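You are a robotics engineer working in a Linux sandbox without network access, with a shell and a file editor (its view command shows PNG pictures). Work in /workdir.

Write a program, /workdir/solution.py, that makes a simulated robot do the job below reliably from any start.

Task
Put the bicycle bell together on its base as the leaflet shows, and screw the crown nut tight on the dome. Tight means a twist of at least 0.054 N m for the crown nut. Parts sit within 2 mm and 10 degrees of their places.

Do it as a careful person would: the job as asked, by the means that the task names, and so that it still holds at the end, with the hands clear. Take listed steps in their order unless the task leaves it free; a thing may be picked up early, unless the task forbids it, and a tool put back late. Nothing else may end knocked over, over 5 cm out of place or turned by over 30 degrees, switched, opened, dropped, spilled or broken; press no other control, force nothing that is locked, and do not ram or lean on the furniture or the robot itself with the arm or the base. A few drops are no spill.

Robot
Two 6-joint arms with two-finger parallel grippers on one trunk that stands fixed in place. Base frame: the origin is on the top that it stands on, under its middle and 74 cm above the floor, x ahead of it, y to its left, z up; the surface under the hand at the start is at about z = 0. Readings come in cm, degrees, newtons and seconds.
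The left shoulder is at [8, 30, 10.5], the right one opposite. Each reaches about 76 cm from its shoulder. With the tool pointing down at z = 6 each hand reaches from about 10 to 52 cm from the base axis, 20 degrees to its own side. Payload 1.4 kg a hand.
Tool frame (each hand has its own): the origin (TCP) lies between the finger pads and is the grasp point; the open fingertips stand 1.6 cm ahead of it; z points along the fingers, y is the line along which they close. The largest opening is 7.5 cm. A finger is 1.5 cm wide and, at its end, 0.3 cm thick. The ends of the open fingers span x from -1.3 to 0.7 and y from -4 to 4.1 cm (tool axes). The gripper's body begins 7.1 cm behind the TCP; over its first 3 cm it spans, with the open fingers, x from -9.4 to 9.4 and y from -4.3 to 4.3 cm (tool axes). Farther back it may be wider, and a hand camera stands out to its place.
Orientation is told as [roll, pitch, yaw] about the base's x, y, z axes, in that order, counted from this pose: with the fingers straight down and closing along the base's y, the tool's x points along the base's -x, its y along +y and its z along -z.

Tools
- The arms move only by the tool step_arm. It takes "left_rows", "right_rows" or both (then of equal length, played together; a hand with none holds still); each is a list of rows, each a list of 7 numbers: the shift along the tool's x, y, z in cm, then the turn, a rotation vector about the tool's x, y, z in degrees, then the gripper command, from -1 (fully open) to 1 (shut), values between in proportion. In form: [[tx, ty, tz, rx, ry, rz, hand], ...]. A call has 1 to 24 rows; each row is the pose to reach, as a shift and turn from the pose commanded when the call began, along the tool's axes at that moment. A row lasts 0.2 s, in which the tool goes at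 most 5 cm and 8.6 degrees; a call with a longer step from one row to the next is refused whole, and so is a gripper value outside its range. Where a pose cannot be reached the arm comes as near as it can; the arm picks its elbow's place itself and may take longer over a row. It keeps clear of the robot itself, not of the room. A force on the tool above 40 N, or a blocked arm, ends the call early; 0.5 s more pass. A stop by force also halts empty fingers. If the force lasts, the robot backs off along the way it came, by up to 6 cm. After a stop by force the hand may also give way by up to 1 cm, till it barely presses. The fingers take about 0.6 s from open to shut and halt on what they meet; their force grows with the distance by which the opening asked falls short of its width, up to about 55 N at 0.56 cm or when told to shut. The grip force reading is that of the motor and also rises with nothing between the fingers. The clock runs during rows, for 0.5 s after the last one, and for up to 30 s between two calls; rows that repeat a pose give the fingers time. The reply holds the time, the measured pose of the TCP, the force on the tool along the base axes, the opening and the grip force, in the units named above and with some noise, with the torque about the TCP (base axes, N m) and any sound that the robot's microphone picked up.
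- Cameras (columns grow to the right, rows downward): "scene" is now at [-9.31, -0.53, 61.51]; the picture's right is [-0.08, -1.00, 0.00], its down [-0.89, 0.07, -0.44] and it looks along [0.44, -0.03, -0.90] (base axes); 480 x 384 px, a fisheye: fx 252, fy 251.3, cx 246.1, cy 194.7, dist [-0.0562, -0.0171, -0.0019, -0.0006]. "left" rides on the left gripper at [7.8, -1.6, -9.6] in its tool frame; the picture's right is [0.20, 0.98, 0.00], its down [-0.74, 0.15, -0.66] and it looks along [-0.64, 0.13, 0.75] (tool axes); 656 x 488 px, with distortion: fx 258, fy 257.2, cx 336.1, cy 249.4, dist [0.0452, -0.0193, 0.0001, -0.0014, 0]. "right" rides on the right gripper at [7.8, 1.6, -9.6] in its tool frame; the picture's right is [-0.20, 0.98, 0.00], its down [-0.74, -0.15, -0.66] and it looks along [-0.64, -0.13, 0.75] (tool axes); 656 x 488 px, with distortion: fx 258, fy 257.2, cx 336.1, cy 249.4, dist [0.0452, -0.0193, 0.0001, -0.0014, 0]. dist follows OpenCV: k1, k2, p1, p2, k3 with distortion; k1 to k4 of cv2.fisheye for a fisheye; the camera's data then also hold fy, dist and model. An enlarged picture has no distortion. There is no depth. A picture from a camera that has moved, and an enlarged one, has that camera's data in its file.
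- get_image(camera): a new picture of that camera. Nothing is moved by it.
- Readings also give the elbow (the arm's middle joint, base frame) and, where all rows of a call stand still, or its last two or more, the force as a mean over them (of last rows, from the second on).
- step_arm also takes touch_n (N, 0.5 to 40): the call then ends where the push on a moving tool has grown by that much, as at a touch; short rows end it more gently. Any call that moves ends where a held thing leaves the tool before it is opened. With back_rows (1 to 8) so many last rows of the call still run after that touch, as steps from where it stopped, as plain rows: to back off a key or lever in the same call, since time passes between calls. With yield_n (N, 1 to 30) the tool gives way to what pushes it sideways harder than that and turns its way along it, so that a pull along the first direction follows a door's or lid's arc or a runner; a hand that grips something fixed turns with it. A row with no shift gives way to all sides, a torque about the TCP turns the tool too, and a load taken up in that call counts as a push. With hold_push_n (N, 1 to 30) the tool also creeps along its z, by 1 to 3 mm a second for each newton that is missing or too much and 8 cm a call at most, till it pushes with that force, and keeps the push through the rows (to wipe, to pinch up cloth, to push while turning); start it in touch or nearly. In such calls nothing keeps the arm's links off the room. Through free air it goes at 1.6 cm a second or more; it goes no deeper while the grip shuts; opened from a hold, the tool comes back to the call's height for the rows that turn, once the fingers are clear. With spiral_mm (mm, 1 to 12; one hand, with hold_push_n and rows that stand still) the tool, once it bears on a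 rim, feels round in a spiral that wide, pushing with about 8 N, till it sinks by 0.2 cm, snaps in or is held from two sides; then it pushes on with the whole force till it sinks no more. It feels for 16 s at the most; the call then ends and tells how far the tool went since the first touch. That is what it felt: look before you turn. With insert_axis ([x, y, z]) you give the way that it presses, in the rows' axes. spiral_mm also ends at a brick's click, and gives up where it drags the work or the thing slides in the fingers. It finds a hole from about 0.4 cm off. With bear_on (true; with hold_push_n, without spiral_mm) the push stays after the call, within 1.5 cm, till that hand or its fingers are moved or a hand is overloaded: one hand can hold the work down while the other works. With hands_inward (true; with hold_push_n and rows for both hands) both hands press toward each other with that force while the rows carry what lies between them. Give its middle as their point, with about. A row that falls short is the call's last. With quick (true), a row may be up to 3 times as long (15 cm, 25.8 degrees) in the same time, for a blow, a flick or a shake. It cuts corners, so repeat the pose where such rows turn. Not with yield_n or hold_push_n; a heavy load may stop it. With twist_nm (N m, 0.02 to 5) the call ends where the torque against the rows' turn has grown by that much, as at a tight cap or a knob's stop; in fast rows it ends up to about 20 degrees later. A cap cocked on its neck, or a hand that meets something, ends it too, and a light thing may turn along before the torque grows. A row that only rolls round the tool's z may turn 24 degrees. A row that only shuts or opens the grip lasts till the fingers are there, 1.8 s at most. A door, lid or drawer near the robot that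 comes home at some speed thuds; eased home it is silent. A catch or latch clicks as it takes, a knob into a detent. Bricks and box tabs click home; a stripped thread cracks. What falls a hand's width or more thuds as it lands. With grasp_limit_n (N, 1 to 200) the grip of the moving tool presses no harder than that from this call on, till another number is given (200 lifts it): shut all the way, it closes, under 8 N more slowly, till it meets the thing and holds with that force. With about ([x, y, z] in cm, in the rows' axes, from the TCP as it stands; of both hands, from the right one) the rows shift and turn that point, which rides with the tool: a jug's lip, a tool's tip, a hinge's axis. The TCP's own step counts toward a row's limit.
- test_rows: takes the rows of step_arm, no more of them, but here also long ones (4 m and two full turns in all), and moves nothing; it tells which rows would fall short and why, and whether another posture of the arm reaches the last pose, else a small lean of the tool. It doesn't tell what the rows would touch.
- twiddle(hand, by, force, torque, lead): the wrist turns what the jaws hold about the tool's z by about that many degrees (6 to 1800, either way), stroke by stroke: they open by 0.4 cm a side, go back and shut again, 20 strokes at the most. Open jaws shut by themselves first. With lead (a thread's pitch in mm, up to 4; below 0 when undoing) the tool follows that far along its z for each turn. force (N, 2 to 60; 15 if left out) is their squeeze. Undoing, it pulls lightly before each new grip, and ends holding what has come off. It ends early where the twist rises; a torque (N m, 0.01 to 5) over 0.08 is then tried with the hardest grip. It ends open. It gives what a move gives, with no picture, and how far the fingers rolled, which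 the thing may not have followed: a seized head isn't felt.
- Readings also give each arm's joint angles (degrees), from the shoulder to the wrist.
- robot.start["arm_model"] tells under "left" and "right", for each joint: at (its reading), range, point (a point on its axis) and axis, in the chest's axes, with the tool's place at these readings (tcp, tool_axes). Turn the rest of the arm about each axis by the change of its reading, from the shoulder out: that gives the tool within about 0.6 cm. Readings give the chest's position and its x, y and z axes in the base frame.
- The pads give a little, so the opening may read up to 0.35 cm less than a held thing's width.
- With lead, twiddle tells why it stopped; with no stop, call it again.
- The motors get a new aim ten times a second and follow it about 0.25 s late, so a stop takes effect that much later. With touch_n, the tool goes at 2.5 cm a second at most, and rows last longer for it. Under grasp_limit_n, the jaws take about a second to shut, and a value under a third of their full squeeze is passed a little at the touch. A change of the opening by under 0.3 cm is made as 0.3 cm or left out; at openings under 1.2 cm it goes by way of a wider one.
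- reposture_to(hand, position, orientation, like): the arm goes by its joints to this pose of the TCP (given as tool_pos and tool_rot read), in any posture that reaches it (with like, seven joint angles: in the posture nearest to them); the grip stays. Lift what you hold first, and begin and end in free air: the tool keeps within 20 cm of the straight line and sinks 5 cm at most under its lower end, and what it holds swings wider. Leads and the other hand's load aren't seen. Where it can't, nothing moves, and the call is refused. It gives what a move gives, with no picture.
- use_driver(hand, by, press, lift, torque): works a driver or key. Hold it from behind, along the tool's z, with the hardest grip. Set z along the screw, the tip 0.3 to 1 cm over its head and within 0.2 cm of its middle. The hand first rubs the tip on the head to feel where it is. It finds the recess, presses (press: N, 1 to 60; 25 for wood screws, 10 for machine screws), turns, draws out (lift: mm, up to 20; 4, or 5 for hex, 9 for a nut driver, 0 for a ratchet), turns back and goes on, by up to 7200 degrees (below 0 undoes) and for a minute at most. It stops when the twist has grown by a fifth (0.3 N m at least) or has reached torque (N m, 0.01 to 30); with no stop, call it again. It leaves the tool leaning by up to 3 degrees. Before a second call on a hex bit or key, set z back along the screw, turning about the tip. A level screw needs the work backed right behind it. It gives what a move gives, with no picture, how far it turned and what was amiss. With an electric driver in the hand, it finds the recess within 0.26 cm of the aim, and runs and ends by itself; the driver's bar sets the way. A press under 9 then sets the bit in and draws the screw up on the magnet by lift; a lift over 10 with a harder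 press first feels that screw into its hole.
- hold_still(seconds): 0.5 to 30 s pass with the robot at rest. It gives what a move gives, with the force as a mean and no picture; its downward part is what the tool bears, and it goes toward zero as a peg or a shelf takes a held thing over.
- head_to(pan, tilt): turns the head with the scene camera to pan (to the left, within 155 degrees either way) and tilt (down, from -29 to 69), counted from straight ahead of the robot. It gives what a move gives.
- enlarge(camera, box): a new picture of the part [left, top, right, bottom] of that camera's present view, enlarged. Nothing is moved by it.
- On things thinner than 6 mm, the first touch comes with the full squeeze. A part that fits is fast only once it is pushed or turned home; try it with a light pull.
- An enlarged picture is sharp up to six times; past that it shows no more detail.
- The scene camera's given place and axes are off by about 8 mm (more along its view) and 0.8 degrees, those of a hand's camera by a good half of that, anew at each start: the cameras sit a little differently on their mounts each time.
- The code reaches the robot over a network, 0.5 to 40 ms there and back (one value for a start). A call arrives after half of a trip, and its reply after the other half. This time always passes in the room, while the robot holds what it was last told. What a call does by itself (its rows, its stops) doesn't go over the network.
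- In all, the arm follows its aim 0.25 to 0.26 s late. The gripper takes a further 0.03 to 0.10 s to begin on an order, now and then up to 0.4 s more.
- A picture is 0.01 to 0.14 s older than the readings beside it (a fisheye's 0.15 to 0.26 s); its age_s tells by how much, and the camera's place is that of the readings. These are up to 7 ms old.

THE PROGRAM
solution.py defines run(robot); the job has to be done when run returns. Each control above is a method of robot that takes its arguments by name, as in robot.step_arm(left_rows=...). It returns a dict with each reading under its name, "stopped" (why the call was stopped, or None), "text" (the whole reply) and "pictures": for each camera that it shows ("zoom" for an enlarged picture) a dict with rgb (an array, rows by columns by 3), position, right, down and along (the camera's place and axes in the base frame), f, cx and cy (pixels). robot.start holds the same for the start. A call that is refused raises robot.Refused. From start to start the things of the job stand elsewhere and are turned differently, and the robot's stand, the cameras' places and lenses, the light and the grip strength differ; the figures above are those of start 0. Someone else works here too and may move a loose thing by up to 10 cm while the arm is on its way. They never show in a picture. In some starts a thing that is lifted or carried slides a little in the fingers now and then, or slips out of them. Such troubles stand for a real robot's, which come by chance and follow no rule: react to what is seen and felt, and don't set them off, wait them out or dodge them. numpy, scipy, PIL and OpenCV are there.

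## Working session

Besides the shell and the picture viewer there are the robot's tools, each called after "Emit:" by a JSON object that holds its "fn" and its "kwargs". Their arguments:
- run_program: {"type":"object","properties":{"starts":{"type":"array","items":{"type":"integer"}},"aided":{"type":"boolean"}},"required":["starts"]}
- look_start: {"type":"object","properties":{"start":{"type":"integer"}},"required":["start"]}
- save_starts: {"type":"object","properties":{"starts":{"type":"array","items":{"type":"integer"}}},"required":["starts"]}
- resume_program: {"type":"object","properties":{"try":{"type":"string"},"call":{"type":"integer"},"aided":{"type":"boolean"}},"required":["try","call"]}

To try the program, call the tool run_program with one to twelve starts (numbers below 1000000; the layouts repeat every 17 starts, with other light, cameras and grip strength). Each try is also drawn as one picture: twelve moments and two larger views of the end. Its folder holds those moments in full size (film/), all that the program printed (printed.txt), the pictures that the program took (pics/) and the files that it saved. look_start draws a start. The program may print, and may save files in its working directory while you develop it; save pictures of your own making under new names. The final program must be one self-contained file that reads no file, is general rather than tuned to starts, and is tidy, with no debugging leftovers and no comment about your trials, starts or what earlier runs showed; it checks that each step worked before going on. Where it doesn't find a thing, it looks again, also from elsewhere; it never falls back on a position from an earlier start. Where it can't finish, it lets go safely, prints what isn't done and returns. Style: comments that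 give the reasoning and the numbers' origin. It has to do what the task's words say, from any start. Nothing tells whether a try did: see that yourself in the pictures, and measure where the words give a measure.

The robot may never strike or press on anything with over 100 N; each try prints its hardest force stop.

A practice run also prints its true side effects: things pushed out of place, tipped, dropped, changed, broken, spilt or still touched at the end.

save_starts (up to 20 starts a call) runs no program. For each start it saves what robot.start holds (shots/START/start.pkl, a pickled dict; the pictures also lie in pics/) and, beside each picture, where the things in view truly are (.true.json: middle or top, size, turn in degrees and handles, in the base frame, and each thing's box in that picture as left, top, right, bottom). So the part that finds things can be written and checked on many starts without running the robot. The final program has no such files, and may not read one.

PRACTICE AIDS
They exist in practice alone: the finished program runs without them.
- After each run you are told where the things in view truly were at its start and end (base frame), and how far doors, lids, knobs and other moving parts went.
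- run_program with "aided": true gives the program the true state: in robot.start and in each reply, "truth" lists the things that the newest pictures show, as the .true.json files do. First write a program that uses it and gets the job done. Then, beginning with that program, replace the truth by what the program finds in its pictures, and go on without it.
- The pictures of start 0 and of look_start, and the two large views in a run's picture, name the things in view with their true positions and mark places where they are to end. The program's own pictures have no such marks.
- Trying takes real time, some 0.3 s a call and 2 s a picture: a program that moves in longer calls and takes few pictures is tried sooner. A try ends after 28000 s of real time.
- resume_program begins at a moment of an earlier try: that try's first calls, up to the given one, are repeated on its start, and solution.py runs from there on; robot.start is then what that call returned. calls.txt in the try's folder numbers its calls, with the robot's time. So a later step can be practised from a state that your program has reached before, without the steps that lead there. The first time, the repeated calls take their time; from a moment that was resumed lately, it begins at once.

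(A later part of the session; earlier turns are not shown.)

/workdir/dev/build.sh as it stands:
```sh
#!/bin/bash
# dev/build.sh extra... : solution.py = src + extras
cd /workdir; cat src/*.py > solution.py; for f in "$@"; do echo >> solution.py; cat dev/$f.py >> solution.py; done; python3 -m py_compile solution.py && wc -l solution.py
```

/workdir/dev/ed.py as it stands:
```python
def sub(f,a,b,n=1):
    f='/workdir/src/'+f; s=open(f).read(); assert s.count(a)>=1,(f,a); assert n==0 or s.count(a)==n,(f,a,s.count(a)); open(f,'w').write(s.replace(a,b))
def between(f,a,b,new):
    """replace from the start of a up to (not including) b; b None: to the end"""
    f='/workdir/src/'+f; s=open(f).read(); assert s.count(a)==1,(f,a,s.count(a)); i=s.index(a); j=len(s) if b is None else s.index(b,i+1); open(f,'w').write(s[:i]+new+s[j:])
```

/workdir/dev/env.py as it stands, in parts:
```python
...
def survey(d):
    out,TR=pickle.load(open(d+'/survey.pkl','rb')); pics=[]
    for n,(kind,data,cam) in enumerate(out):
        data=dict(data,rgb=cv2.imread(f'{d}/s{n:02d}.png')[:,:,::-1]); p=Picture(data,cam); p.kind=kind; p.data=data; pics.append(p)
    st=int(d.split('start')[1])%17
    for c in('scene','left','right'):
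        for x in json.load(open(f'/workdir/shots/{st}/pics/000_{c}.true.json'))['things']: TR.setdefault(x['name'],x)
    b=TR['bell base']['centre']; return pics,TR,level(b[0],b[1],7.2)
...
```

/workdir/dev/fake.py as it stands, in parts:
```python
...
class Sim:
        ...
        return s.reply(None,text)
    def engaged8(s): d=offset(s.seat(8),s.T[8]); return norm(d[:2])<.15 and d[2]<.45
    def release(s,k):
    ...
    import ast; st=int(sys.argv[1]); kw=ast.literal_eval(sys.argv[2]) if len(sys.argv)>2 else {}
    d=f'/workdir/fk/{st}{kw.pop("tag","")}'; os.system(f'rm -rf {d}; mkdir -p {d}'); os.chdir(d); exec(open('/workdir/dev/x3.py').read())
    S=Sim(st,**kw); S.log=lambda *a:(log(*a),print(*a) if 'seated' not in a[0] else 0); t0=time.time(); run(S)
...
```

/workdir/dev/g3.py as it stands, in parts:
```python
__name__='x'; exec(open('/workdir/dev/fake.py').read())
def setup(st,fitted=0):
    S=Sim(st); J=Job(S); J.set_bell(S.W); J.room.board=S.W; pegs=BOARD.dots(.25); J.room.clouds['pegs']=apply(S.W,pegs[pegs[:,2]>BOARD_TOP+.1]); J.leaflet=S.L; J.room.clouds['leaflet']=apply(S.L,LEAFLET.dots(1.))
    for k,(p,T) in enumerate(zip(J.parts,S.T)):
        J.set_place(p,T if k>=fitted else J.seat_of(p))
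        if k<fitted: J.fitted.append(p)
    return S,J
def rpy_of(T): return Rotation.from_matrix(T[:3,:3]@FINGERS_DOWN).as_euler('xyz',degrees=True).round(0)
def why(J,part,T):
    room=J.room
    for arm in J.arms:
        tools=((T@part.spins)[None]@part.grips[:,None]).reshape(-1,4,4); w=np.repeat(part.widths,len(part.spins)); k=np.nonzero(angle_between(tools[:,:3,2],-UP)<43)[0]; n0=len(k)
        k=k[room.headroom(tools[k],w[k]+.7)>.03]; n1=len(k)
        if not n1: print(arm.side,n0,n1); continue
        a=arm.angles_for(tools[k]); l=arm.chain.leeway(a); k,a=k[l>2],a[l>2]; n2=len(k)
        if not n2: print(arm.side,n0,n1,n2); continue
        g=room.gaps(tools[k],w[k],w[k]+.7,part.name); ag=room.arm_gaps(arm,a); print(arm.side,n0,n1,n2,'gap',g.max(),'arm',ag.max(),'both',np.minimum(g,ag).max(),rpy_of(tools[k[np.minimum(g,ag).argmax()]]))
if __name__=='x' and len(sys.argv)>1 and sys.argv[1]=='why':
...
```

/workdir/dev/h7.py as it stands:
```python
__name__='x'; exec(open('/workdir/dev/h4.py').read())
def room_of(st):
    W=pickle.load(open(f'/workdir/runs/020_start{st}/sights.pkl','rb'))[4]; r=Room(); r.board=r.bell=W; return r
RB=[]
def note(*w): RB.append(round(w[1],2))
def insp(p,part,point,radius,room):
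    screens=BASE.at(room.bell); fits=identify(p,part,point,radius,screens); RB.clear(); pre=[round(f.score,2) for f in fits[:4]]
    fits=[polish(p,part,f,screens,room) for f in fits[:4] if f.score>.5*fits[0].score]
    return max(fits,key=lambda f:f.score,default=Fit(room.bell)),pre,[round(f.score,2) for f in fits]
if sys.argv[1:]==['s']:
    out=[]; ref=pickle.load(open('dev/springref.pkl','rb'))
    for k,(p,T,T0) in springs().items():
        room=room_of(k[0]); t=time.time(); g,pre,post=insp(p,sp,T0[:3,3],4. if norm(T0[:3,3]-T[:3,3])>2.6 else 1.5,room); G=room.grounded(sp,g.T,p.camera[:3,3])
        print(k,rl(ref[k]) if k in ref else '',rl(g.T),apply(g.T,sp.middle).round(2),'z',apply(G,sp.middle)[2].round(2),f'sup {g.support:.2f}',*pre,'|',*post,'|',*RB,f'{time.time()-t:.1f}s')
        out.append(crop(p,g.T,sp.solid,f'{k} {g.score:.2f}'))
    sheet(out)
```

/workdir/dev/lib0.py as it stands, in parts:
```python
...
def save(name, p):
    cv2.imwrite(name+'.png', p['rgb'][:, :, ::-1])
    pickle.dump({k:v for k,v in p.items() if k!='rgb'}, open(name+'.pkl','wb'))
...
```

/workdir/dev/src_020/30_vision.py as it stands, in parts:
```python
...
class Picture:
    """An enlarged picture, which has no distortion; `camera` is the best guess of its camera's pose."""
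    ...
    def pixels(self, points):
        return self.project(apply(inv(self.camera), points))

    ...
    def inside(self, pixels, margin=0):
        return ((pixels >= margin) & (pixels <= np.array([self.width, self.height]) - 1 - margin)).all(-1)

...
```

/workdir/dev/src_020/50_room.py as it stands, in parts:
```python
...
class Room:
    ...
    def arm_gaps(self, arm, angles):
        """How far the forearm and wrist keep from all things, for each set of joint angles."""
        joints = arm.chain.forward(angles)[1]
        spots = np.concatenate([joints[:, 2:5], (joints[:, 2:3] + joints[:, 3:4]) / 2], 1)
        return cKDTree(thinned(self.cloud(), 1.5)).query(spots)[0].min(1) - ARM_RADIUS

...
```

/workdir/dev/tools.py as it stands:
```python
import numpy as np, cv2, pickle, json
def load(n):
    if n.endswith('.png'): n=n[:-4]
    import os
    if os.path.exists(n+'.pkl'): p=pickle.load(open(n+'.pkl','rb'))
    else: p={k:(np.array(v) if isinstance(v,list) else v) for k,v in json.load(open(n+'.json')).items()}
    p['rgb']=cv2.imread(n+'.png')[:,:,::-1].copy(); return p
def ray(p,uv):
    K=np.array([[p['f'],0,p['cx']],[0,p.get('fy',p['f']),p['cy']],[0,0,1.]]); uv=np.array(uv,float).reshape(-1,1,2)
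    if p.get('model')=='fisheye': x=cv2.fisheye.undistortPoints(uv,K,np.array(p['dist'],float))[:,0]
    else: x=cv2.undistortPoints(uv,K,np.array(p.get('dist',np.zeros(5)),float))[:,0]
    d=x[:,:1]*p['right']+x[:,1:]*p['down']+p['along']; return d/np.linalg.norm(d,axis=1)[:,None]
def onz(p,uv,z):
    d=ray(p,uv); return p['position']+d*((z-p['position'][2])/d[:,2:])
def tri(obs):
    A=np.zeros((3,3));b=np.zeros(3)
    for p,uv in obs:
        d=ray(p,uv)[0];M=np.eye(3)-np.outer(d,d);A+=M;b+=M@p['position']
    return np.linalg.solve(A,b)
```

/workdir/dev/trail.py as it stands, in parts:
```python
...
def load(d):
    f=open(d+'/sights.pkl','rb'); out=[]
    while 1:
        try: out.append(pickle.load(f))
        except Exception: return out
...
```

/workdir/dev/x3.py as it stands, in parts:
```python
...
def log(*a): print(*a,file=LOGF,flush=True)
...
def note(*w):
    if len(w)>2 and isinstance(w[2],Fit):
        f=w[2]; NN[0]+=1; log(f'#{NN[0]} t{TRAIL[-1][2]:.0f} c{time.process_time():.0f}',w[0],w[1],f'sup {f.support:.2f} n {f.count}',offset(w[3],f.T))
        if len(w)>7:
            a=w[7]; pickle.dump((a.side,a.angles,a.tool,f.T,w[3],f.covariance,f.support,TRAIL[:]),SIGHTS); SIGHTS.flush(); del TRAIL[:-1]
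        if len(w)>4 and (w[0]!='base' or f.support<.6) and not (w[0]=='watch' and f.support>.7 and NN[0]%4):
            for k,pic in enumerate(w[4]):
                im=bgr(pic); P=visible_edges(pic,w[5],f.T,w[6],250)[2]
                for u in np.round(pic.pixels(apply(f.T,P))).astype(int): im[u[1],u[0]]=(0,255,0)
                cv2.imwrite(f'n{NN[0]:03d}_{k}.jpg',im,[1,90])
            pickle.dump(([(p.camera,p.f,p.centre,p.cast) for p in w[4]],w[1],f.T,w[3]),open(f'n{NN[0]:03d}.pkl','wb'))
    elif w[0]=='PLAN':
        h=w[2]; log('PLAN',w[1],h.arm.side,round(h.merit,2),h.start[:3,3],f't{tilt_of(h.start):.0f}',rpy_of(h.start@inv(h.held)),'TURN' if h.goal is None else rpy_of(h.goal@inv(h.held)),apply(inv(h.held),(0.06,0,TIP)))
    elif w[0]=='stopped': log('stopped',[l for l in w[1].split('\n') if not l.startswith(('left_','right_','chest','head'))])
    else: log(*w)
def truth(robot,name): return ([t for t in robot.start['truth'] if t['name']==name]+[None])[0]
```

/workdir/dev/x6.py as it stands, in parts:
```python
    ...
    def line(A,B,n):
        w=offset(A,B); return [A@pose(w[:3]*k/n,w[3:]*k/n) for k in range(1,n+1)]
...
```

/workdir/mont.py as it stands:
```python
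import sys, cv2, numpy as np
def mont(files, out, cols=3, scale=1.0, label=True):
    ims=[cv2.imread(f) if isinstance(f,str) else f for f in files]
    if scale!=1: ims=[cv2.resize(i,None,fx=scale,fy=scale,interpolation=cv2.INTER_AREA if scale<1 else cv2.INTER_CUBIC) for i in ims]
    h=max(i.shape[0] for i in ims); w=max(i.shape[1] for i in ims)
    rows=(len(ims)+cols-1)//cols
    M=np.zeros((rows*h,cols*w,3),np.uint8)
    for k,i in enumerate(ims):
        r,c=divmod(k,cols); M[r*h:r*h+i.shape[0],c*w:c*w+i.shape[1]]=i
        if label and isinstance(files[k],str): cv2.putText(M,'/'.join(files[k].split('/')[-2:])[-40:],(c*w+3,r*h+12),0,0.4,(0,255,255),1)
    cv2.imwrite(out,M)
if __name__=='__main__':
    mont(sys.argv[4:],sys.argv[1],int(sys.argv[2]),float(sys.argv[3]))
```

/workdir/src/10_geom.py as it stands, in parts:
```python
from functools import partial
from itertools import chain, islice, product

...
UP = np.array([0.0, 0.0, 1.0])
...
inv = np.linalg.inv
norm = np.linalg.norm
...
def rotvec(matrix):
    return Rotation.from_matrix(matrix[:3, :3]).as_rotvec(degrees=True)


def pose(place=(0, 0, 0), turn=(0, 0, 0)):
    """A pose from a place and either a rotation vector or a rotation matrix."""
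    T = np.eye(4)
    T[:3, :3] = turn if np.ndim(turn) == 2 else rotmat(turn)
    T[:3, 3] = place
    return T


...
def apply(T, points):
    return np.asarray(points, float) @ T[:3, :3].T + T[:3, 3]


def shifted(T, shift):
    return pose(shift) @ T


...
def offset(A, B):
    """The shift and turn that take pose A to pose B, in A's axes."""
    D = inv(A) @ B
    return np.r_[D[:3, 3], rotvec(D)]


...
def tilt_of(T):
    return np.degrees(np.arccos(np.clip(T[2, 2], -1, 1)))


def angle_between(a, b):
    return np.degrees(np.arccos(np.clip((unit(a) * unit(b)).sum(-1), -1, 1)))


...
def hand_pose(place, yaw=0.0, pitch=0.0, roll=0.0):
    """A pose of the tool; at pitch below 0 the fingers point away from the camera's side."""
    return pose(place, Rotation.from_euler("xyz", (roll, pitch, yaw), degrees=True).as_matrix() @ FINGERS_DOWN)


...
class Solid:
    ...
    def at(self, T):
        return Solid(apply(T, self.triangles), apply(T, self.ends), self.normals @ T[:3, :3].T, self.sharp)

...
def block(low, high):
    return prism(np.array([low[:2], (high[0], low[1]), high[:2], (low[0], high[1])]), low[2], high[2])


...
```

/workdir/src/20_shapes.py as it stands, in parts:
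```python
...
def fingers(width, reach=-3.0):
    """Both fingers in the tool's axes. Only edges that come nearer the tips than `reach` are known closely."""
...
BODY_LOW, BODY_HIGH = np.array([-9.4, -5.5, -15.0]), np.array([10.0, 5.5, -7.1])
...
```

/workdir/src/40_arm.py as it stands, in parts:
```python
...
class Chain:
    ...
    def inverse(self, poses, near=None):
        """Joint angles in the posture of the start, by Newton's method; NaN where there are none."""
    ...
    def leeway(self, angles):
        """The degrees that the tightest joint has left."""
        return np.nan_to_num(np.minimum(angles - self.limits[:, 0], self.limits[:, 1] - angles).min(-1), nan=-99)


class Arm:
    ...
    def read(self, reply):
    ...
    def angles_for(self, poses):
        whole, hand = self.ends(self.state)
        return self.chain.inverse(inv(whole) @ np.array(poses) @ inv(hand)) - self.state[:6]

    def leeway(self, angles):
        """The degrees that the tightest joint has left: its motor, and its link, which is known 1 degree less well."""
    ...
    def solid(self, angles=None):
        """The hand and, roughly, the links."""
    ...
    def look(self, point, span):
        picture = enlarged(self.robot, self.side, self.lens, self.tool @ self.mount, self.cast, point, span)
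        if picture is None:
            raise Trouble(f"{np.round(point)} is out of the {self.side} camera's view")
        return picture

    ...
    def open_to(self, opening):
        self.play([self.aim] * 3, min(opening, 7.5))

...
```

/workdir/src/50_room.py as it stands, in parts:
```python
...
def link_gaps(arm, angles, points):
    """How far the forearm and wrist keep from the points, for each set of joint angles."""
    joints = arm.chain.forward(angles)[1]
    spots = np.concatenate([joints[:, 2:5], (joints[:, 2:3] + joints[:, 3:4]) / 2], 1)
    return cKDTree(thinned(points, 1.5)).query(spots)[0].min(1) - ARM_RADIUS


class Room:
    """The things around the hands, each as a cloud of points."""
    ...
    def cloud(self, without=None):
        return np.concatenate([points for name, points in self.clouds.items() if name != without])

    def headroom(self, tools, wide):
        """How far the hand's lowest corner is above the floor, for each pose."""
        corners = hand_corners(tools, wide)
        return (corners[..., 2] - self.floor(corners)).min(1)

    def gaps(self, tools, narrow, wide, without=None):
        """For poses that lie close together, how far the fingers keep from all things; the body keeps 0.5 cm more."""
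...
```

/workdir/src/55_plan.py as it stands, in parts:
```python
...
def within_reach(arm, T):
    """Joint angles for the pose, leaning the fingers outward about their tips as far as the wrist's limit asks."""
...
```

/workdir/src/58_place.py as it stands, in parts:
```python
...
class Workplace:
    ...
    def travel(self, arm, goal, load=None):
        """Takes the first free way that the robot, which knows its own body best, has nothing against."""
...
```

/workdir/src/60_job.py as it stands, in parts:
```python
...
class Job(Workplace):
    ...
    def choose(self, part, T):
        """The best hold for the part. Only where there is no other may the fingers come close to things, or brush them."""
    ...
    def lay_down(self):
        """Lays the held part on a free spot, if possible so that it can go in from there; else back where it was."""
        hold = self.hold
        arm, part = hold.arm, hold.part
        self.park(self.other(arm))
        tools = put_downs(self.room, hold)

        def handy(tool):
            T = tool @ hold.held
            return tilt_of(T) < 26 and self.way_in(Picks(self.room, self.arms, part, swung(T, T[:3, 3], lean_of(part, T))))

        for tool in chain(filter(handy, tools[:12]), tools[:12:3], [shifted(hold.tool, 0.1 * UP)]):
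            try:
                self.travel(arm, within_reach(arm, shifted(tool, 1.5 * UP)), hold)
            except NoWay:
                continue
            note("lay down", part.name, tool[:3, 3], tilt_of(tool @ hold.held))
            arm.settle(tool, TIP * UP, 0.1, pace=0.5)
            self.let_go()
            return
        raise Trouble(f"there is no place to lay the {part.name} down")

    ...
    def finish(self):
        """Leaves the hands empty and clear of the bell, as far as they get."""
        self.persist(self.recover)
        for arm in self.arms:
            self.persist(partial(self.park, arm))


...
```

```bash
cd /workdir && cat > /tmp/e2.py <<'EOF'
exec(open('/workdir/dev/ed.py').read())
sub('10_geom.py','from itertools import chain, islice, product','from itertools import islice, product')
sub('60_job.py','''chain(filter(handy, tools[:12]), tools[:12:3], [shifted(hold.tool, 0.1 * UP)])''','''(*islice(filter(handy, tools[:12]), 2), *tools[:12:3], shifted(hold.tool, 0.1 * UP))''')
s=open('/workdir/dev/x3.py').read()
s=s.replace("""log('PLAN',w[1],h.arm.side,round(h.merit,2),""","""log('PLAN',w[1],h.arm.side,f'm{h.merit:.2f} sl{w[3]} pl{h.play:.1f}',""")
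s=s.replace("""    else: log(*w)
""","""    elif w[0]=='oracle':
        if 'fall short' in w[1]: log('oracle',w[1].replace('\\n','; ')[:400])
    elif w[0]=='lag':
        if norm(w[1][:3])>.4 or norm(w[1][3:])>1.5: log(*w)
    elif w[0]=='ribs': pass
    else: log(*w)
""")
open('/workdir/dev/x3.py','w').write(s)
s=open('/workdir/dev/fake.py').read()
s=s.replace("    def engaged8(s)","""    def test_rows(s,left_rows=None,right_rows=None):
        side='left' if left_rows else 'right'; rows=np.array(left_rows or right_rows); a=s.A[side]; assert len(rows)<=24
        ang=a.chain.inverse(np.array([a.aim@pose(r[:3],r[3:6]) for r in rows])); bad=np.nonzero(a.chain.leeway(ang)<0)[0]
        return dict(text=f'rows {bad} would fall short: joint' if len(bad) else 'all fine')
    def engaged8(s)""")
open('/workdir/dev/fake.py','w').write(s)
s=open('/workdir/dev/g3.py').read()
s=s.replace("room.arm_gaps(arm,a)","link_gaps(arm,a,room.cloud())")
open('/workdir/dev/g3.py','w').write(s)
EOF
python3 /tmp/e2.py; cat > dev/g4.py <<'EOF'
exec(open('/workdir/dev/g3.py').read())
for st in map(int,sys.argv[2:]):
    for k in range(9):
        S,J=setup(st,k); p=J.parts[k]; T=J.places[p]; t0=time.time(); ev=[]
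        note=lambda *w: ev.append(w)
        try:
            h=J.choose(p,T)
            sl=ev[-1][3]
            if sl or h.goal is None or h.merit<0.5: print(st,p.name,h.arm.side,f'm{h.merit:.2f} sl{sl} pl{h.play:.1f} t{tilt_of(T):.0f}',rpy_of(h.tool),'TURN' if h.goal is None else rpy_of(h.goal@inv(h.held)),f'{time.time()-t0:.1f}s',flush=True)
        except Trouble as e: print(st,p.name,'FAIL',e,flush=True)
EOF
(OMP_NUM_THREADS=1 python3 dev/g4.py x 0 1 2 3 4 5 6 7 8 > /tmp/a.txt 2>&1 & OMP_NUM_THREADS=1 python3 dev/g4.py x 9 10 11 12 13 14 15 16 > /tmp/b.txt 2>&1; wait); cat /tmp/a.txt /tmp/b.txt
```

```text
made up lever spring
made up lever spring
5 lever spring right m0.25 sl0.0 pl1.4 t11 [ 0. 10. 32.] TURN 0.1s
made up lever spring
made up lever spring
made up lever spring
made up lever spring
made up lever spring
made up lever spring
made up lever spring
9 lever spring left m1.62 sl0.08 pl0.4 t7 [ 4.  0. 74.] [  11.    0. -171.] 0.2s
10 lever spring FAIL no hand can take the lever spring as it lies
10 crown nut right m1.23 sl0.0 pl1.4 t0 [-0. 10.  1.] TURN 0.2s
12 lever spring right m1.26 sl0.0 pl1.4 t7 [-7. -0. 27.] TURN 0.1s
13 lever spring left m1.25 sl0.0 pl1.4 t9 [-3.  0.  1.] TURN 0.1s
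13 crown nut FAIL no hand can take the crown nut as it lies
made up crown nut
made up crown nut
made up crown nut
made up crown nut
made up crown nut
made up crown nut
made up crown nut
made up crown nut
made up crown nut
15 crown nut left m1.11 sl0.0 pl1.4 t0 [-0. 15. 60.] TURN 0.2s
16 rotor arm right m-1.30 sl0.25 pl1.4 t0 [  0. -40.  90.] TURN 0.2s
```

```bash
cd /workdir && cat > dev/g5.py <<'EOF'
exec(open('/workdir/dev/g3.py').read())
def why2(J,part,T,play=.4):
    room=J.room
    for arm in J.arms:
        tools=((T@part.spins)[None]@part.grips[:,None]).reshape(-1,4,4); w=np.repeat(part.widths,len(part.spins)); k=np.nonzero(angle_between(tools[:,:3,2],-UP)<43)[0]; n0=len(k)
        hr=room.headroom(tools[k],w[k]+play); print(arm.side,'n',n0,'headroom max',hr.max().round(2),end=' ')
        k=k[hr>-.22]; n1=len(k)
        if not n1: print(); continue
        a=arm.angles_for(tools[k]); l=np.minimum(arm.leeway(a),arm.leeway(arm.angles_for(shifted(tools[k],1.5*UP)))); print('leeway max',l.max().round(1),end=' '); k,a=k[l>1.5],a[l>1.5]; n2=len(k)
        if not n2: print(n1,n2); continue
        ag=link_gaps(arm,a,room.cloud()); print(n1,n2,'link',ag.max().round(2))
        for name in list(room.clouds):
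            if name==part.name: continue
            R=Room(); R.clouds={name:room.clouds[name],'f':np.array([[0,0,50.]])}
            try: g=R.gaps(tools[k],w[k],w[k]+play)
            except Exception as e: continue
            lg=link_gaps(arm,a,room.clouds[name])
            if g.min()<0 or lg.min()<0: print('   ',name,'gap',g.min().round(2),g.max().round(2),(g>0).sum(),'link',lg.min().round(2),lg.max().round(2),(lg>0).sum())
if sys.argv[1]=='w':
  for st,k in((10,1),(13,8),(16,4),(12,1),(13,1),(5,1)):
    S,J=setup(st,k); p=J.parts[k]; T=J.places[p]; print('==',st,p.name,T[:3,3],round(tilt_of(T)),rotvec(T),offset(S.W,T)[:3],'dome',J.places[J.parts[7]][:3,3]); why2(J,p,T)
EOF
OMP_NUM_THREADS=1 python3 dev/g5.py w 2>&1 | grep -v "made up"
```

```text
== 10 lever spring [ 38.705 -17.583   0.474] 21 [ 27.97    2.94  145.863] [ 10.705 -10.583  -6.726] dome [ 31.8 -29.8   0. ]
left n 1695 headroom max 0.51 leeway max 49.1 1192 72 link 10.34
    base gap -4.11 -1.24 0 link 8.45 11.64 72
    leaflet gap -0.85 2.68 58 link 4.06 11.42 72
    thumb lever gap -2.73 0.88 9 link 10.46 13.91 72
right n 1695 headroom max 0.51 leeway max 53.3 1192 539 link 9.09
    base gap -4.11 9.0 310 link -1.15 21.15 535
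    leaflet gap -4.44 2.68 123 link -4.7 12.62 332
    thumb lever gap -2.73 9.0 436 link 1.35 23.01 539
== 13 crown nut [44.     8.7    0.684] 90 [ 51.97  -91.159  91.159] [11.    10.7   -6.516] dome [33.  -2.   7.7]
left n 308 headroom max -0.11 leeway max 3.1 20 1 link -0.45
    leaflet gap -0.24 -0.24 0 link -0.45 -0.45 0
right n 308 headroom max -0.11 leeway max -99.0 20 0
== 16 rotor arm [ 6.8 -4.6  0. ] 0 [  0.   0. -90.] [-16.2  -7.6  -7.2] dome [ 28. -20.   0.]
left n 136 headroom max 1.0 leeway max 27.5 134 40 link 7.03
    mast gap -4.4 1.05 6 link -2.41 10.57 20
    base gap -1.88 9.0 30 link 2.35 25.68 40
    double gear gap -0.73 9.0 32 link 4.37 27.63 40
right n 136 headroom max 1.0 leeway max 42.6 134 94 link 6.07
    mast gap -4.4 1.05 6 link -4.65 13.04 46
    base gap -1.88 9.0 82 link -1.24 25.25 90
    thumb lever gap 0.15 9.0 94 link -0.2 24.1 92
    double gear gap -0.73 9.0 86 link -1.42 27.72 90
    keeper link gap 0.07 9.0 94 link -1.18 26.87 90
== 12 lever spring [ 41.816 -13.429   0.9  ] 7 [   2.729   -9.212 -152.749] [  8.816 -11.429  -6.3  ] dome [ 31.6 -23.5   0. ]
left n 1726 headroom max 0.17 leeway max 33.5 1266 227 link 11.36
    leaflet gap -2.49 5.75 187 link 3.19 17.3 227
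right n 1726 headroom max 0.17 leeway max 59.6 1266 432 link 12.99
    base gap -2.25 6.48 424 link 3.67 19.05 432
    pegs gap -0.02 9.0 431 link 10.47 23.1 432
    leaflet gap -1.47 5.24 366 link -0.44 14.16 430
    thumb lever gap -0.75 8.67 430 link 5.77 21.73 432
    second striker ring gap -0.59 9.0 421 link 16.21 23.27 432
    bell dome gap -1.07 9.0 408 link 14.56 22.63 432
== 13 lever spring [31.8   17.158 -0.   ] 9 [-9.     0.079  0.998] [-1.2   19.158 -7.2  ] dome [ 32.9 -13.    0.9]
left n 1726 headroom max 0.15 leeway max 48.0 1179 567 link 14.89
right n 1726 headroom max 0.15 leeway max 37.7 1179 172 link 12.34
== 5 lever spring [ 39.974 -10.955   0.9  ] 11 [10.747  2.88  29.907] [ 6.974  1.045 -6.3  ] dome [ 31.  -31.9   0. ]
left n 1686 headroom max 0.17 leeway max 35.2 1099 11 link 8.43
    base gap -3.75 -0.86 0 link 3.52 8.49 11
    thumb lever gap -2.84 1.3 2 link 4.49 10.83 11
right n 1686 headroom max 0.17 leeway max 58.5 1099 388 link 9.84
    base gap -3.75 1.15 73 link 6.06 13.6 388
    leaflet gap -1.09 7.55 346 link -0.37 15.47 384
    thumb lever gap -2.84 4.15 238 link 8.83 16.02 388
```

```bash
cd /workdir && cat dev/h8.py; ls runs/019_start*/ -d; ls runs/020_start* -d; python3 - <<'EOF'
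import json
for st in (10,13,16,9,11):
    for c in ('scene','left','right'):
        for x in json.load(open(f'/workdir/shots/{st}/pics/000_{c}.true.json'))['things']:
            if x['name'] in ('crown nut','lever spring','bell leaflet','rotor arm','bell dome') and (c=='scene' or x['name']=='crown nut'): print(st,c,{k:v for k,v in x.items()})
EOF
```

```text
__name__='x'; exec(open('/workdir/dev/h7.py').read().replace('for f in fits[:4] if f.score>.5*fits[0].score','for f in fits[:4] if f.score>fits[0].score-.5'))
import re
P={p.name:p for p in kit()}
for st in map(int,sys.argv[1:]):
    run=f'runs/020_start{st}'; room=room_of(st)
    for l in open(run+'/log.txt'):
        m=re.match(r'#(\d+) .* inspect (.*) (\S+) t(\d+) sup',l)
        if m and float(m[3])>.4 and 'spring' not in m[2]:
            pics,T,T0=noted(run,int(m[1])); part=P[m[2]]; t=time.time(); g,pre,post=insp(pics[0],part,T0[:3,3],3. if norm(T0[:2,3]-apply(T,part.middle)[:2])>1.5 else 1.5,room)
            print(st,m[1],m[2],'was',m[3],m[4],f'now {g.score:.2f} t{tilt_of(g.T):.0f} d{norm(g.T[:3,3]-T[:3,3]):.2f}',*pre,'|',*post,f'{time.time()-t:.0f}s',flush=True)
runs/019_start102/
runs/019_start103/
runs/019_start105/
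runs/019_start106/
runs/019_start108/
runs/019_start109/
runs/019_start110/
runs/019_start112/
runs/019_start113/
runs/019_start115/
runs/019_start116/
runs/019_start118/
runs/020_start119
runs/020_start120
runs/020_start121
runs/020_start122
runs/020_start123
runs/020_start124
runs/020_start125
runs/020_start126
runs/020_start128
runs/020_start130
runs/020_start132
runs/020_start133
10 scene {'name': 'lever spring', 'centre': [38.8, -17.6, 0.9], 'size': [3.2, 0.7, 0.6], 'yaw': 148.0, 'tilt': 25, 'foot_top_z': [0.0, 1.8]}
10 scene {'name': 'rotor arm', 'centre': [14.6, 4.5, 1.0], 'size': [4.3, 1.1, 1.9], 'yaw': 157.0, 'tilt': 0, 'foot_top_z': [0.0, 1.9], 'box': [177, 197, 182, 214]}
10 scene {'name': 'bell dome', 'centre': [31.8, -29.8, 1.1], 'size': [5.8, 5.8, 2.2], 'yaw': -12.0, 'tilt': 0, 'foot_top_z': [0.0, 2.2], 'box': [257, 103, 276, 120]}
10 scene {'name': 'bell leaflet', 'centre': [51.8, -12.6, 13.3], 'size': [42.0, 19.3, 26.5], 'yaw': -93.0, 'tilt': 0, 'foot_top_z': [0.0, 26.5], 'box': [89, 10, 263, 140]}
13 scene {'name': 'lever spring', 'centre': [31.8, 17.2, 0.3], 'size': [3.2, 0.7, 0.6], 'yaw': 1.0, 'tilt': 0, 'foot_top_z': [0.0, 0.6]}
13 scene {'name': 'rotor arm', 'centre': [20.2, -1.7, 1.0], 'size': [4.3, 1.1, 1.9], 'yaw': 3.0, 'tilt': 0, 'foot_top_z': [0.0, 1.9], 'box': [292, 282, 298, 298]}
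13 scene {'name': 'bell dome', 'centre': [32.9, -13.0, 2.0], 'size': [5.8, 5.8, 2.2], 'yaw': 65.0, 'tilt': 0, 'foot_top_z': [0.9, 3.1], 'box': [331, 250, 352, 271]}
13 scene {'name': 'crown nut', 'centre': [44.0, 8.2, 0.7], 'size': [1.4, 1.4, 1.0], 'yaw': 91.0, 'tilt': 90, 'foot_top_z': [-0.1, 1.5]}
13 scene {'name': 'bell leaflet', 'centre': [58.1, -8.0, 13.3], 'size': [42.0, 19.3, 26.5], 'yaw': -88.0, 'tilt': 0, 'foot_top_z': [0.0, 26.5], 'box': [272, 115, 411, 237]}
13 left {'name': 'crown nut', 'centre': [44.0, 8.2, 0.7], 'size': [1.4, 1.4, 1.0], 'yaw': 91.0, 'tilt': 90, 'foot_top_z': [-0.1, 1.5], 'box': [53, 158, 81, 176]}
13 right {'name': 'crown nut', 'centre': [44.0, 8.2, 0.7], 'size': [1.4, 1.4, 1.0], 'yaw': 91.0, 'tilt': 90, 'foot_top_z': [-0.1, 1.5]}
16 scene {'name': 'rotor arm', 'centre': [6.8, -4.6, 1.0], 'size': [4.3, 1.1, 1.9], 'yaw': -90.0, 'tilt': 0, 'foot_top_z': [0.0, 1.9], 'box': [232, 213, 249, 220]}
16 scene {'name': 'bell dome', 'centre': [28.0, -20.0, 1.1], 'size': [5.8, 5.8, 2.2], 'yaw': -133.0, 'tilt': 0, 'foot_top_z': [0.0, 2.2], 'box': [261, 127, 282, 145]}
16 scene {'name': 'crown nut', 'centre': [32.0, -8.6, 1.4], 'size': [1.4, 1.4, 1.0], 'yaw': -66.0, 'tilt': 0, 'foot_top_z': [0.9, 1.9]}
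16 scene {'name': 'bell leaflet', 'centre': [45.0, -3.0, 13.3], 'size': [42.0, 19.3, 26.5], 'yaw': -91.0, 'tilt': 0, 'foot_top_z': [0.0, 26.5], 'box': [102, 24, 277, 152]}
16 left {'name': 'crown nut', 'centre': [32.0, -8.6, 1.4], 'size': [1.4, 1.4, 1.0], 'yaw': -66.0, 'tilt': 0, 'foot_top_z': [0.9, 1.9]}
16 right {'name': 'crown nut', 'centre': [32.0, -8.6, 1.4], 'size': [1.4, 1.4, 1.0], 'yaw': -66.0, 'tilt': 0, 'foot_top_z': [0.9, 1.9], 'box': [603, 114, 635, 138]}
9 scene {'name': 'lever spring', 'centre': [38.8, 7.7, 0.3], 'size': [3.2, 0.7, 0.6], 'yaw': 74.0, 'tilt': 0, 'foot_top_z': [0.0, 0.6]}
9 scene {'name': 'rotor arm', 'centre': [20.7, -10.2, 1.9], 'size': [4.3, 1.1, 1.9], 'yaw': -64.0, 'tilt': 0, 'foot_top_z': [0.9, 2.8], 'box': [267, 158, 281, 168]}
9 scene {'name': 'bell dome', 'centre': [29.2, -17.8, 2.0], 'size': [5.8, 5.8, 2.2], 'yaw': 12.0, 'tilt': 0, 'foot_top_z': [0.9, 3.1], 'box': [286, 128, 306, 147]}
9 scene {'name': 'crown nut', 'centre': [36.3, -29.8, 0.5], 'size': [1.4, 1.4, 1.0], 'yaw': -20.0, 'tilt': 0, 'foot_top_z': [0.0, 1.0]}
9 scene {'name': 'bell leaflet', 'centre': [52.8, -11.4, 13.3], 'size': [42.0, 19.3, 26.5], 'yaw': -87.0, 'tilt': 0, 'foot_top_z': [0.0, 26.5], 'box': [185, 15, 345, 114]}
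9 left {'name': 'crown nut', 'centre': [36.3, -29.8, 0.5], 'size': [1.4, 1.4, 1.0], 'yaw': -20.0, 'tilt': 0, 'foot_top_z': [0.0, 1.0]}
9 right {'name': 'crown nut', 'centre': [36.3, -29.8, 0.5], 'size': [1.4, 1.4, 1.0], 'yaw': -20.0, 'tilt': 0, 'foot_top_z': [0.0, 1.0], 'box': [329, 86, 349, 110]}
11 scene {'name': 'lever spring', 'centre': [36.8, -14.9, 0.8], 'size': [3.2, 0.7, 0.6], 'yaw': 104.0, 'tilt': 18, 'foot_top_z': [0.0, 1.6]}
11 scene {'name': 'rotor arm', 'centre': [19.2, 5.6, 1.0], 'size': [4.3, 1.1, 1.9], 'yaw': -121.0, 'tilt': 0, 'foot_top_z': [0.0, 1.9], 'box': [266, 283, 278, 296]}
11 scene {'name': 'bell dome', 'centre': [38.5, -8.5, 2.0], 'size': [5.8, 5.8, 2.2], 'yaw': -90.0, 'tilt': 0, 'foot_top_z': [0.9, 3.1], 'box': [327, 238, 347, 258]}
11 scene {'name': 'crown nut', 'centre': [32.2, 24.9, 0.5], 'size': [1.4, 1.4, 1.0], 'yaw': 154.0, 'tilt': 0, 'foot_top_z': [0.0, 1.0]}
11 scene {'name': 'bell leaflet', 'centre': [58.4, -0.1, 13.3], 'size': [42.0, 19.3, 26.5], 'yaw': -79.0, 'tilt': 0, 'foot_top_z': [0.0, 26.5], 'box': [260, 117, 399, 231]}
11 left {'name': 'crown nut', 'centre': [32.2, 24.9, 0.5], 'size': [1.4, 1.4, 1.0], 'yaw': 154.0, 'tilt': 0, 'foot_top_z': [0.0, 1.0], 'box': [272, -11, 297, 18]}
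11 right {'name': 'crown nut', 'centre': [32.2, 24.9, 0.5], 'size': [1.4, 1.4, 1.0], 'yaw': 154.0, 'tilt': 0, 'foot_top_z': [0.0, 1.0]}
```

```bash
cd /workdir && cat > /tmp/v1.py <<'EOF'
exec(open('/workdir/dev/env.py').read())
ims=[]
for st,pt in ((115,(44,8.2,.7)),(112,(38.8,-17.6,.9))):
    pics,TR,W=survey(f'/workdir/runs/019_start{st}')
    c=[]
    for p in pics:
        u=p.pixels(np.array(pt)); d=apply(inv(p.camera),pt)[2]
        if d>0 and p.inside(u,20): c.append((p.f[0]/d,p,u))
    c.sort(key=lambda x:-x[0])
    for s,p,u in c[:2]:
        r=int(4*s); im=cv2.getRectSubPix(p.rgb,(2*r,2*r),tuple(map(float,u))); ims.append(cv2.resize(np.clip((im/255)**.7*255,0,255).astype(np.uint8),(400,400))[:,:,::-1]); print(st,p.kind,round(s,1),p.camera[:3,3],p.camera[:3,0])
cv2.imwrite('/tmp/v.png',np.hstack(ims))
EOF
python3 /tmp/v1.py
```

```text
115 left 24.0 [35.242 13.831 24.838] [0.93  0.368 0.02 ]
115 left 23.7 [22.22  14.699 25.743] [0.571 0.821 0.024]
112 right 24.9 [ 31.1   -22.705  24.936] [-0.928  0.371  0.019]
112 right 23.6 [ 16.501 -23.341  25.253] [-0.474  0.88   0.004]
```

View /tmp/v.png

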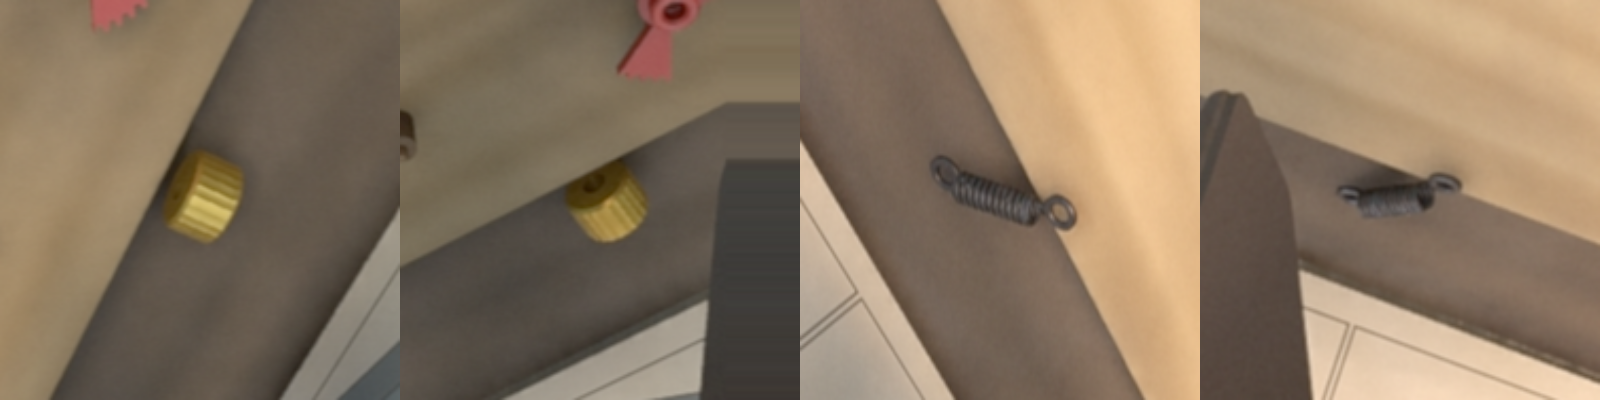

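```bash
cd /workdir && ls runs/020_start120/ | head -20; ls runs/020_start120/film | head -20; ls runs/020_start120/pics | wc -l; ls runs/020_start120/pics | grep -v zoom | head -20; python3 -c "
from PIL import Image; import glob
for f in sorted(glob.glob('/workdir/runs/020_start120/film/*'))[:3]: print(f, Image.open(f).size if f.endswith(('png','jpg')) else '')"
```

```text
calls.txt
film
film.png
log.txt
n001.pkl
n001_0.jpg
n002.pkl
n002_0.jpg
n003.pkl
n003_0.jpg
n005.pkl
n005_0.jpg
n006.pkl
n006_0.jpg
n007.pkl
n007_0.jpg
n008.pkl
n008_0.jpg
n009.pkl
n009_0.jpg
00_0s.png
01_69s.png
02_108s.png
03_174s.png
04_252s.png
05_389s.png
06_533s.png
07_779s.png
08_914s.png
09_1123s.png
10_1316s.png
11_1668s.png
1130
000_left.json
000_left.png
000_right.json
000_right.png
000_scene.json
000_scene.png
002_scene.json
002_scene.png
/workdir/runs/020_start120/film/00_0s.png (640, 400)
/workdir/runs/020_start120/film/01_69s.png (640, 400)
/workdir/runs/020_start120/film/02_108s.png (640, 400)
```

```bash
cd /workdir && python3 -c "
from PIL import Image; import glob
fs=sorted(glob.glob('runs/020_start120/film/*'))
ims=[Image.open(fs[k]).convert('RGB') for k in (0,3,5,9)]
o=Image.new('RGB',(1280,800))
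for i,im in enumerate(ims): o.paste(im,(640*(i%2),400*(i//2)))
o.save('/tmp/v.png')"
```

```text
(no output)
```

View /tmp/v.png

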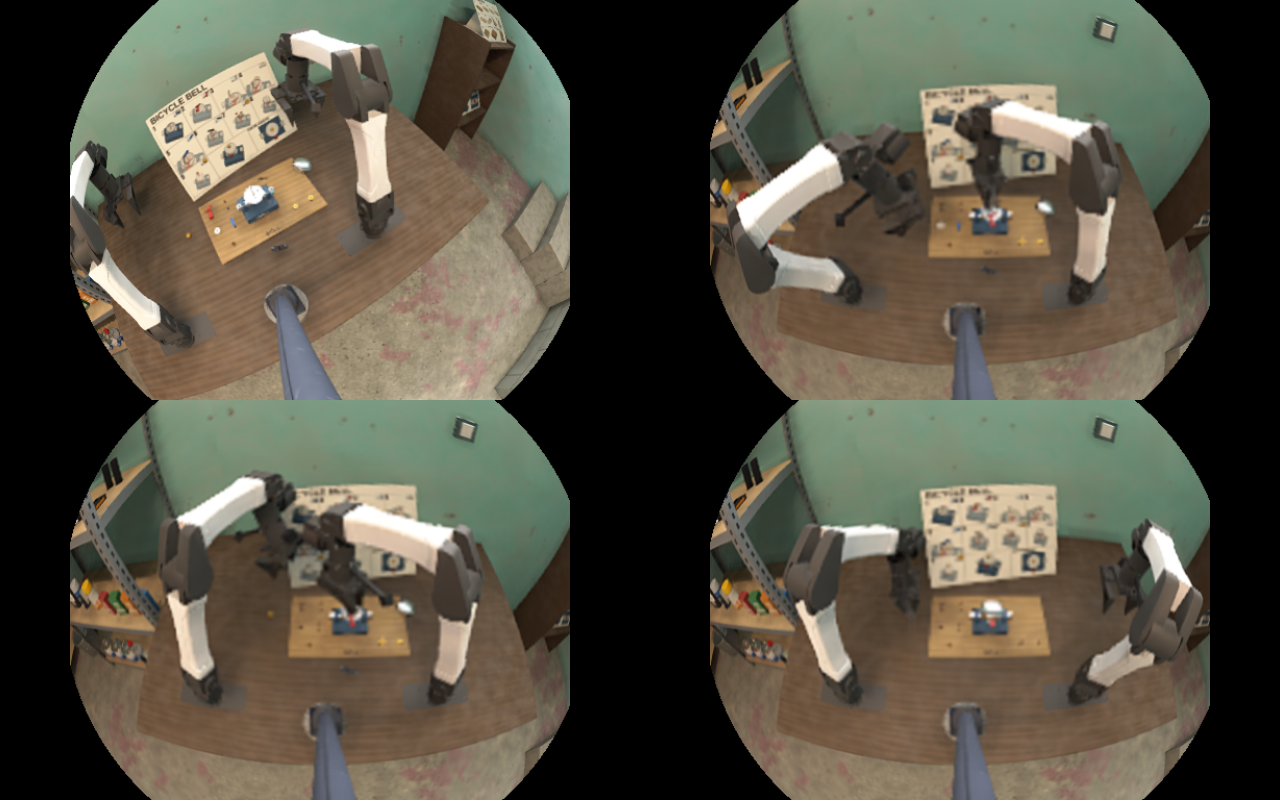

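```bash
cd /workdir && cat > dev/x7.py <<'EOF'
def run(robot):
    J=Job(robot); J.survey(); L,R=J.arms; out=[]
    J.travel(R,within_reach(R,hand_pose((21,-15,21),90,-48)))
    for op in (1.5,7.5):
        L.open_to(op)
        for yaw in (-150,-120,-90,-60,-30,0,45,90) if op<2 else (90,0,-90):
            try:
                J.travel(L,within_reach(L,hand_pose((21,9,14),yaw,0)))
                p=R.look(apply(L.tool,(0,0,-8)),12); out.append((p.rgb.astype(np.uint8),p.camera,p.f,p.centre,L.tool,L.width,yaw,L.angles))
            except Trouble as t: print(yaw,t)
    pickle.dump(out,open('hand.pkl','wb'))
    J.finish()
EOF
dev/build.sh x3 x7
```

```text
2368 solution.py
```

Emit:
{"fn": "run_program", "kwargs": {"starts": [14]}}

```text
start 14: the program ran to its end; ended at 115 s after 88 calls; force stops 0; side effects: none; picture: runs/024_start14/film.png
truly, at the start (base frame, cm): thumb lever middle [38.7, 21.5, 2.2], turned -90.0 degrees; lever spring middle [37.0, -10.4, 0.3], turned 68.0 degrees; double gear middle [32.0, 21.5, 1.8], turned -90.0 degrees; rotor arm middle [18.9, 3.2, 1.0], turned 62.0 degrees; bell dome middle [41.5, 8.6, 2.0], turned -95.0 degrees; bell base middle [33.0, 8.0, 5.6], turned -90.0 degrees; bell board middle [33.0, 8.0, 1.0], turned -90.0 degrees; bell leaflet middle [59.1, 3.9, 13.3], turned -82.0 degrees
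truly, at the end (base frame, cm): thumb lever middle [38.7, 21.5, 2.2], turned -90.0 degrees; lever spring middle [37.0, -10.4, 0.3], turned 68.0 degrees; double gear middle [32.0, 21.5, 1.8], turned -90.0 degrees; rotor arm middle [18.9, 3.2, 1.0], turned 62.0 degrees; bell dome middle [41.5, 8.6, 2.0], turned -95.0 degrees; bell base middle [33.0, 8.0, 5.6], turned -90.0 degrees; bell board middle [33.0, 8.0, 1.0], turned -90.0 degrees
90 the left hand can't reach [21.   9.  12.4]
90 the left hand can't reach [21.   9.  12.4]
```

```bash
cd /workdir && cat > /tmp/v2.py <<'EOF'
exec(open('/workdir/dev/env.py').read())
D=pickle.load(open('runs/024_start14/hand.pkl','rb')); ims=[]
def draw(rgb,cam,f,c,tool,w,solid,grid=False):
    p=Picture(dict(rgb=rgb,f=f[0],fy=f[1],cx=c[0],cy=c[1]),cam); im=np.ascontiguousarray(np.clip((rgb/255.)**.55*255,0,255).astype(np.uint8)[:,:,::-1])
    for a,b in solid.at(tool).ends:
        u,v=p.pixels(np.array([a,b])).astype(int); cv2.line(im,tuple(map(int,u)),tuple(map(int,v)),(0,255,0),1)
    return im
if __name__=='__main__':
  for rgb,cam,f,c,tool,w,yaw,ang in D:
    print(yaw,w,apply(inv(tool),cam[:3,3]),ang)
    ims.append(draw(rgb,cam,f,c,tool,w,block(BODY_LOW,BODY_HIGH)+fingers(w,-9)))
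  cv2.imwrite('/tmp/v.png',np.vstack([np.hstack(ims[0:3]),np.hstack(ims[3:6]),np.hstack(ims[6:9])]))
EOF
python3 /tmp/v2.py
```

```text
-150 1.5 [-20.015  31.264  -7.76 ] [ 59.197   1.307 100.38   79.644  91.947 -91.958]
-120 1.5 [-32.863  17.112  -7.777] [ 58.133   6.491  94.668  80.362  91.92  -63.332]
-90 1.5 [-36.954  -1.675  -7.762] [ 55.458  10.494  90.024  81.071  91.894 -35.93 ]
-60 1.5 [-31.322 -19.878  -7.757] [ 51.593  12.382  87.816  81.39   91.908 -10.109]
-30 1.5 [-17.044 -32.922  -7.896] [47.681 12.258 88.019 81.475 92.094 16.187]
0 1.5 [  1.76  -37.058  -7.795] [44.078  9.709 91.125 81.    91.843 42.703]
45 1.5 [ 27.409 -25.007  -7.792] [41.264  3.057 98.639 80.148 91.774 84.819]
0 7.5 [  1.926 -37.031  -7.828] [44.293  9.289 91.633 80.718 92.026 43.425]
-90 7.5 [-37.095  -1.851  -7.689] [ 55.202  10.164  90.511  80.691  91.859 -35.991]
```

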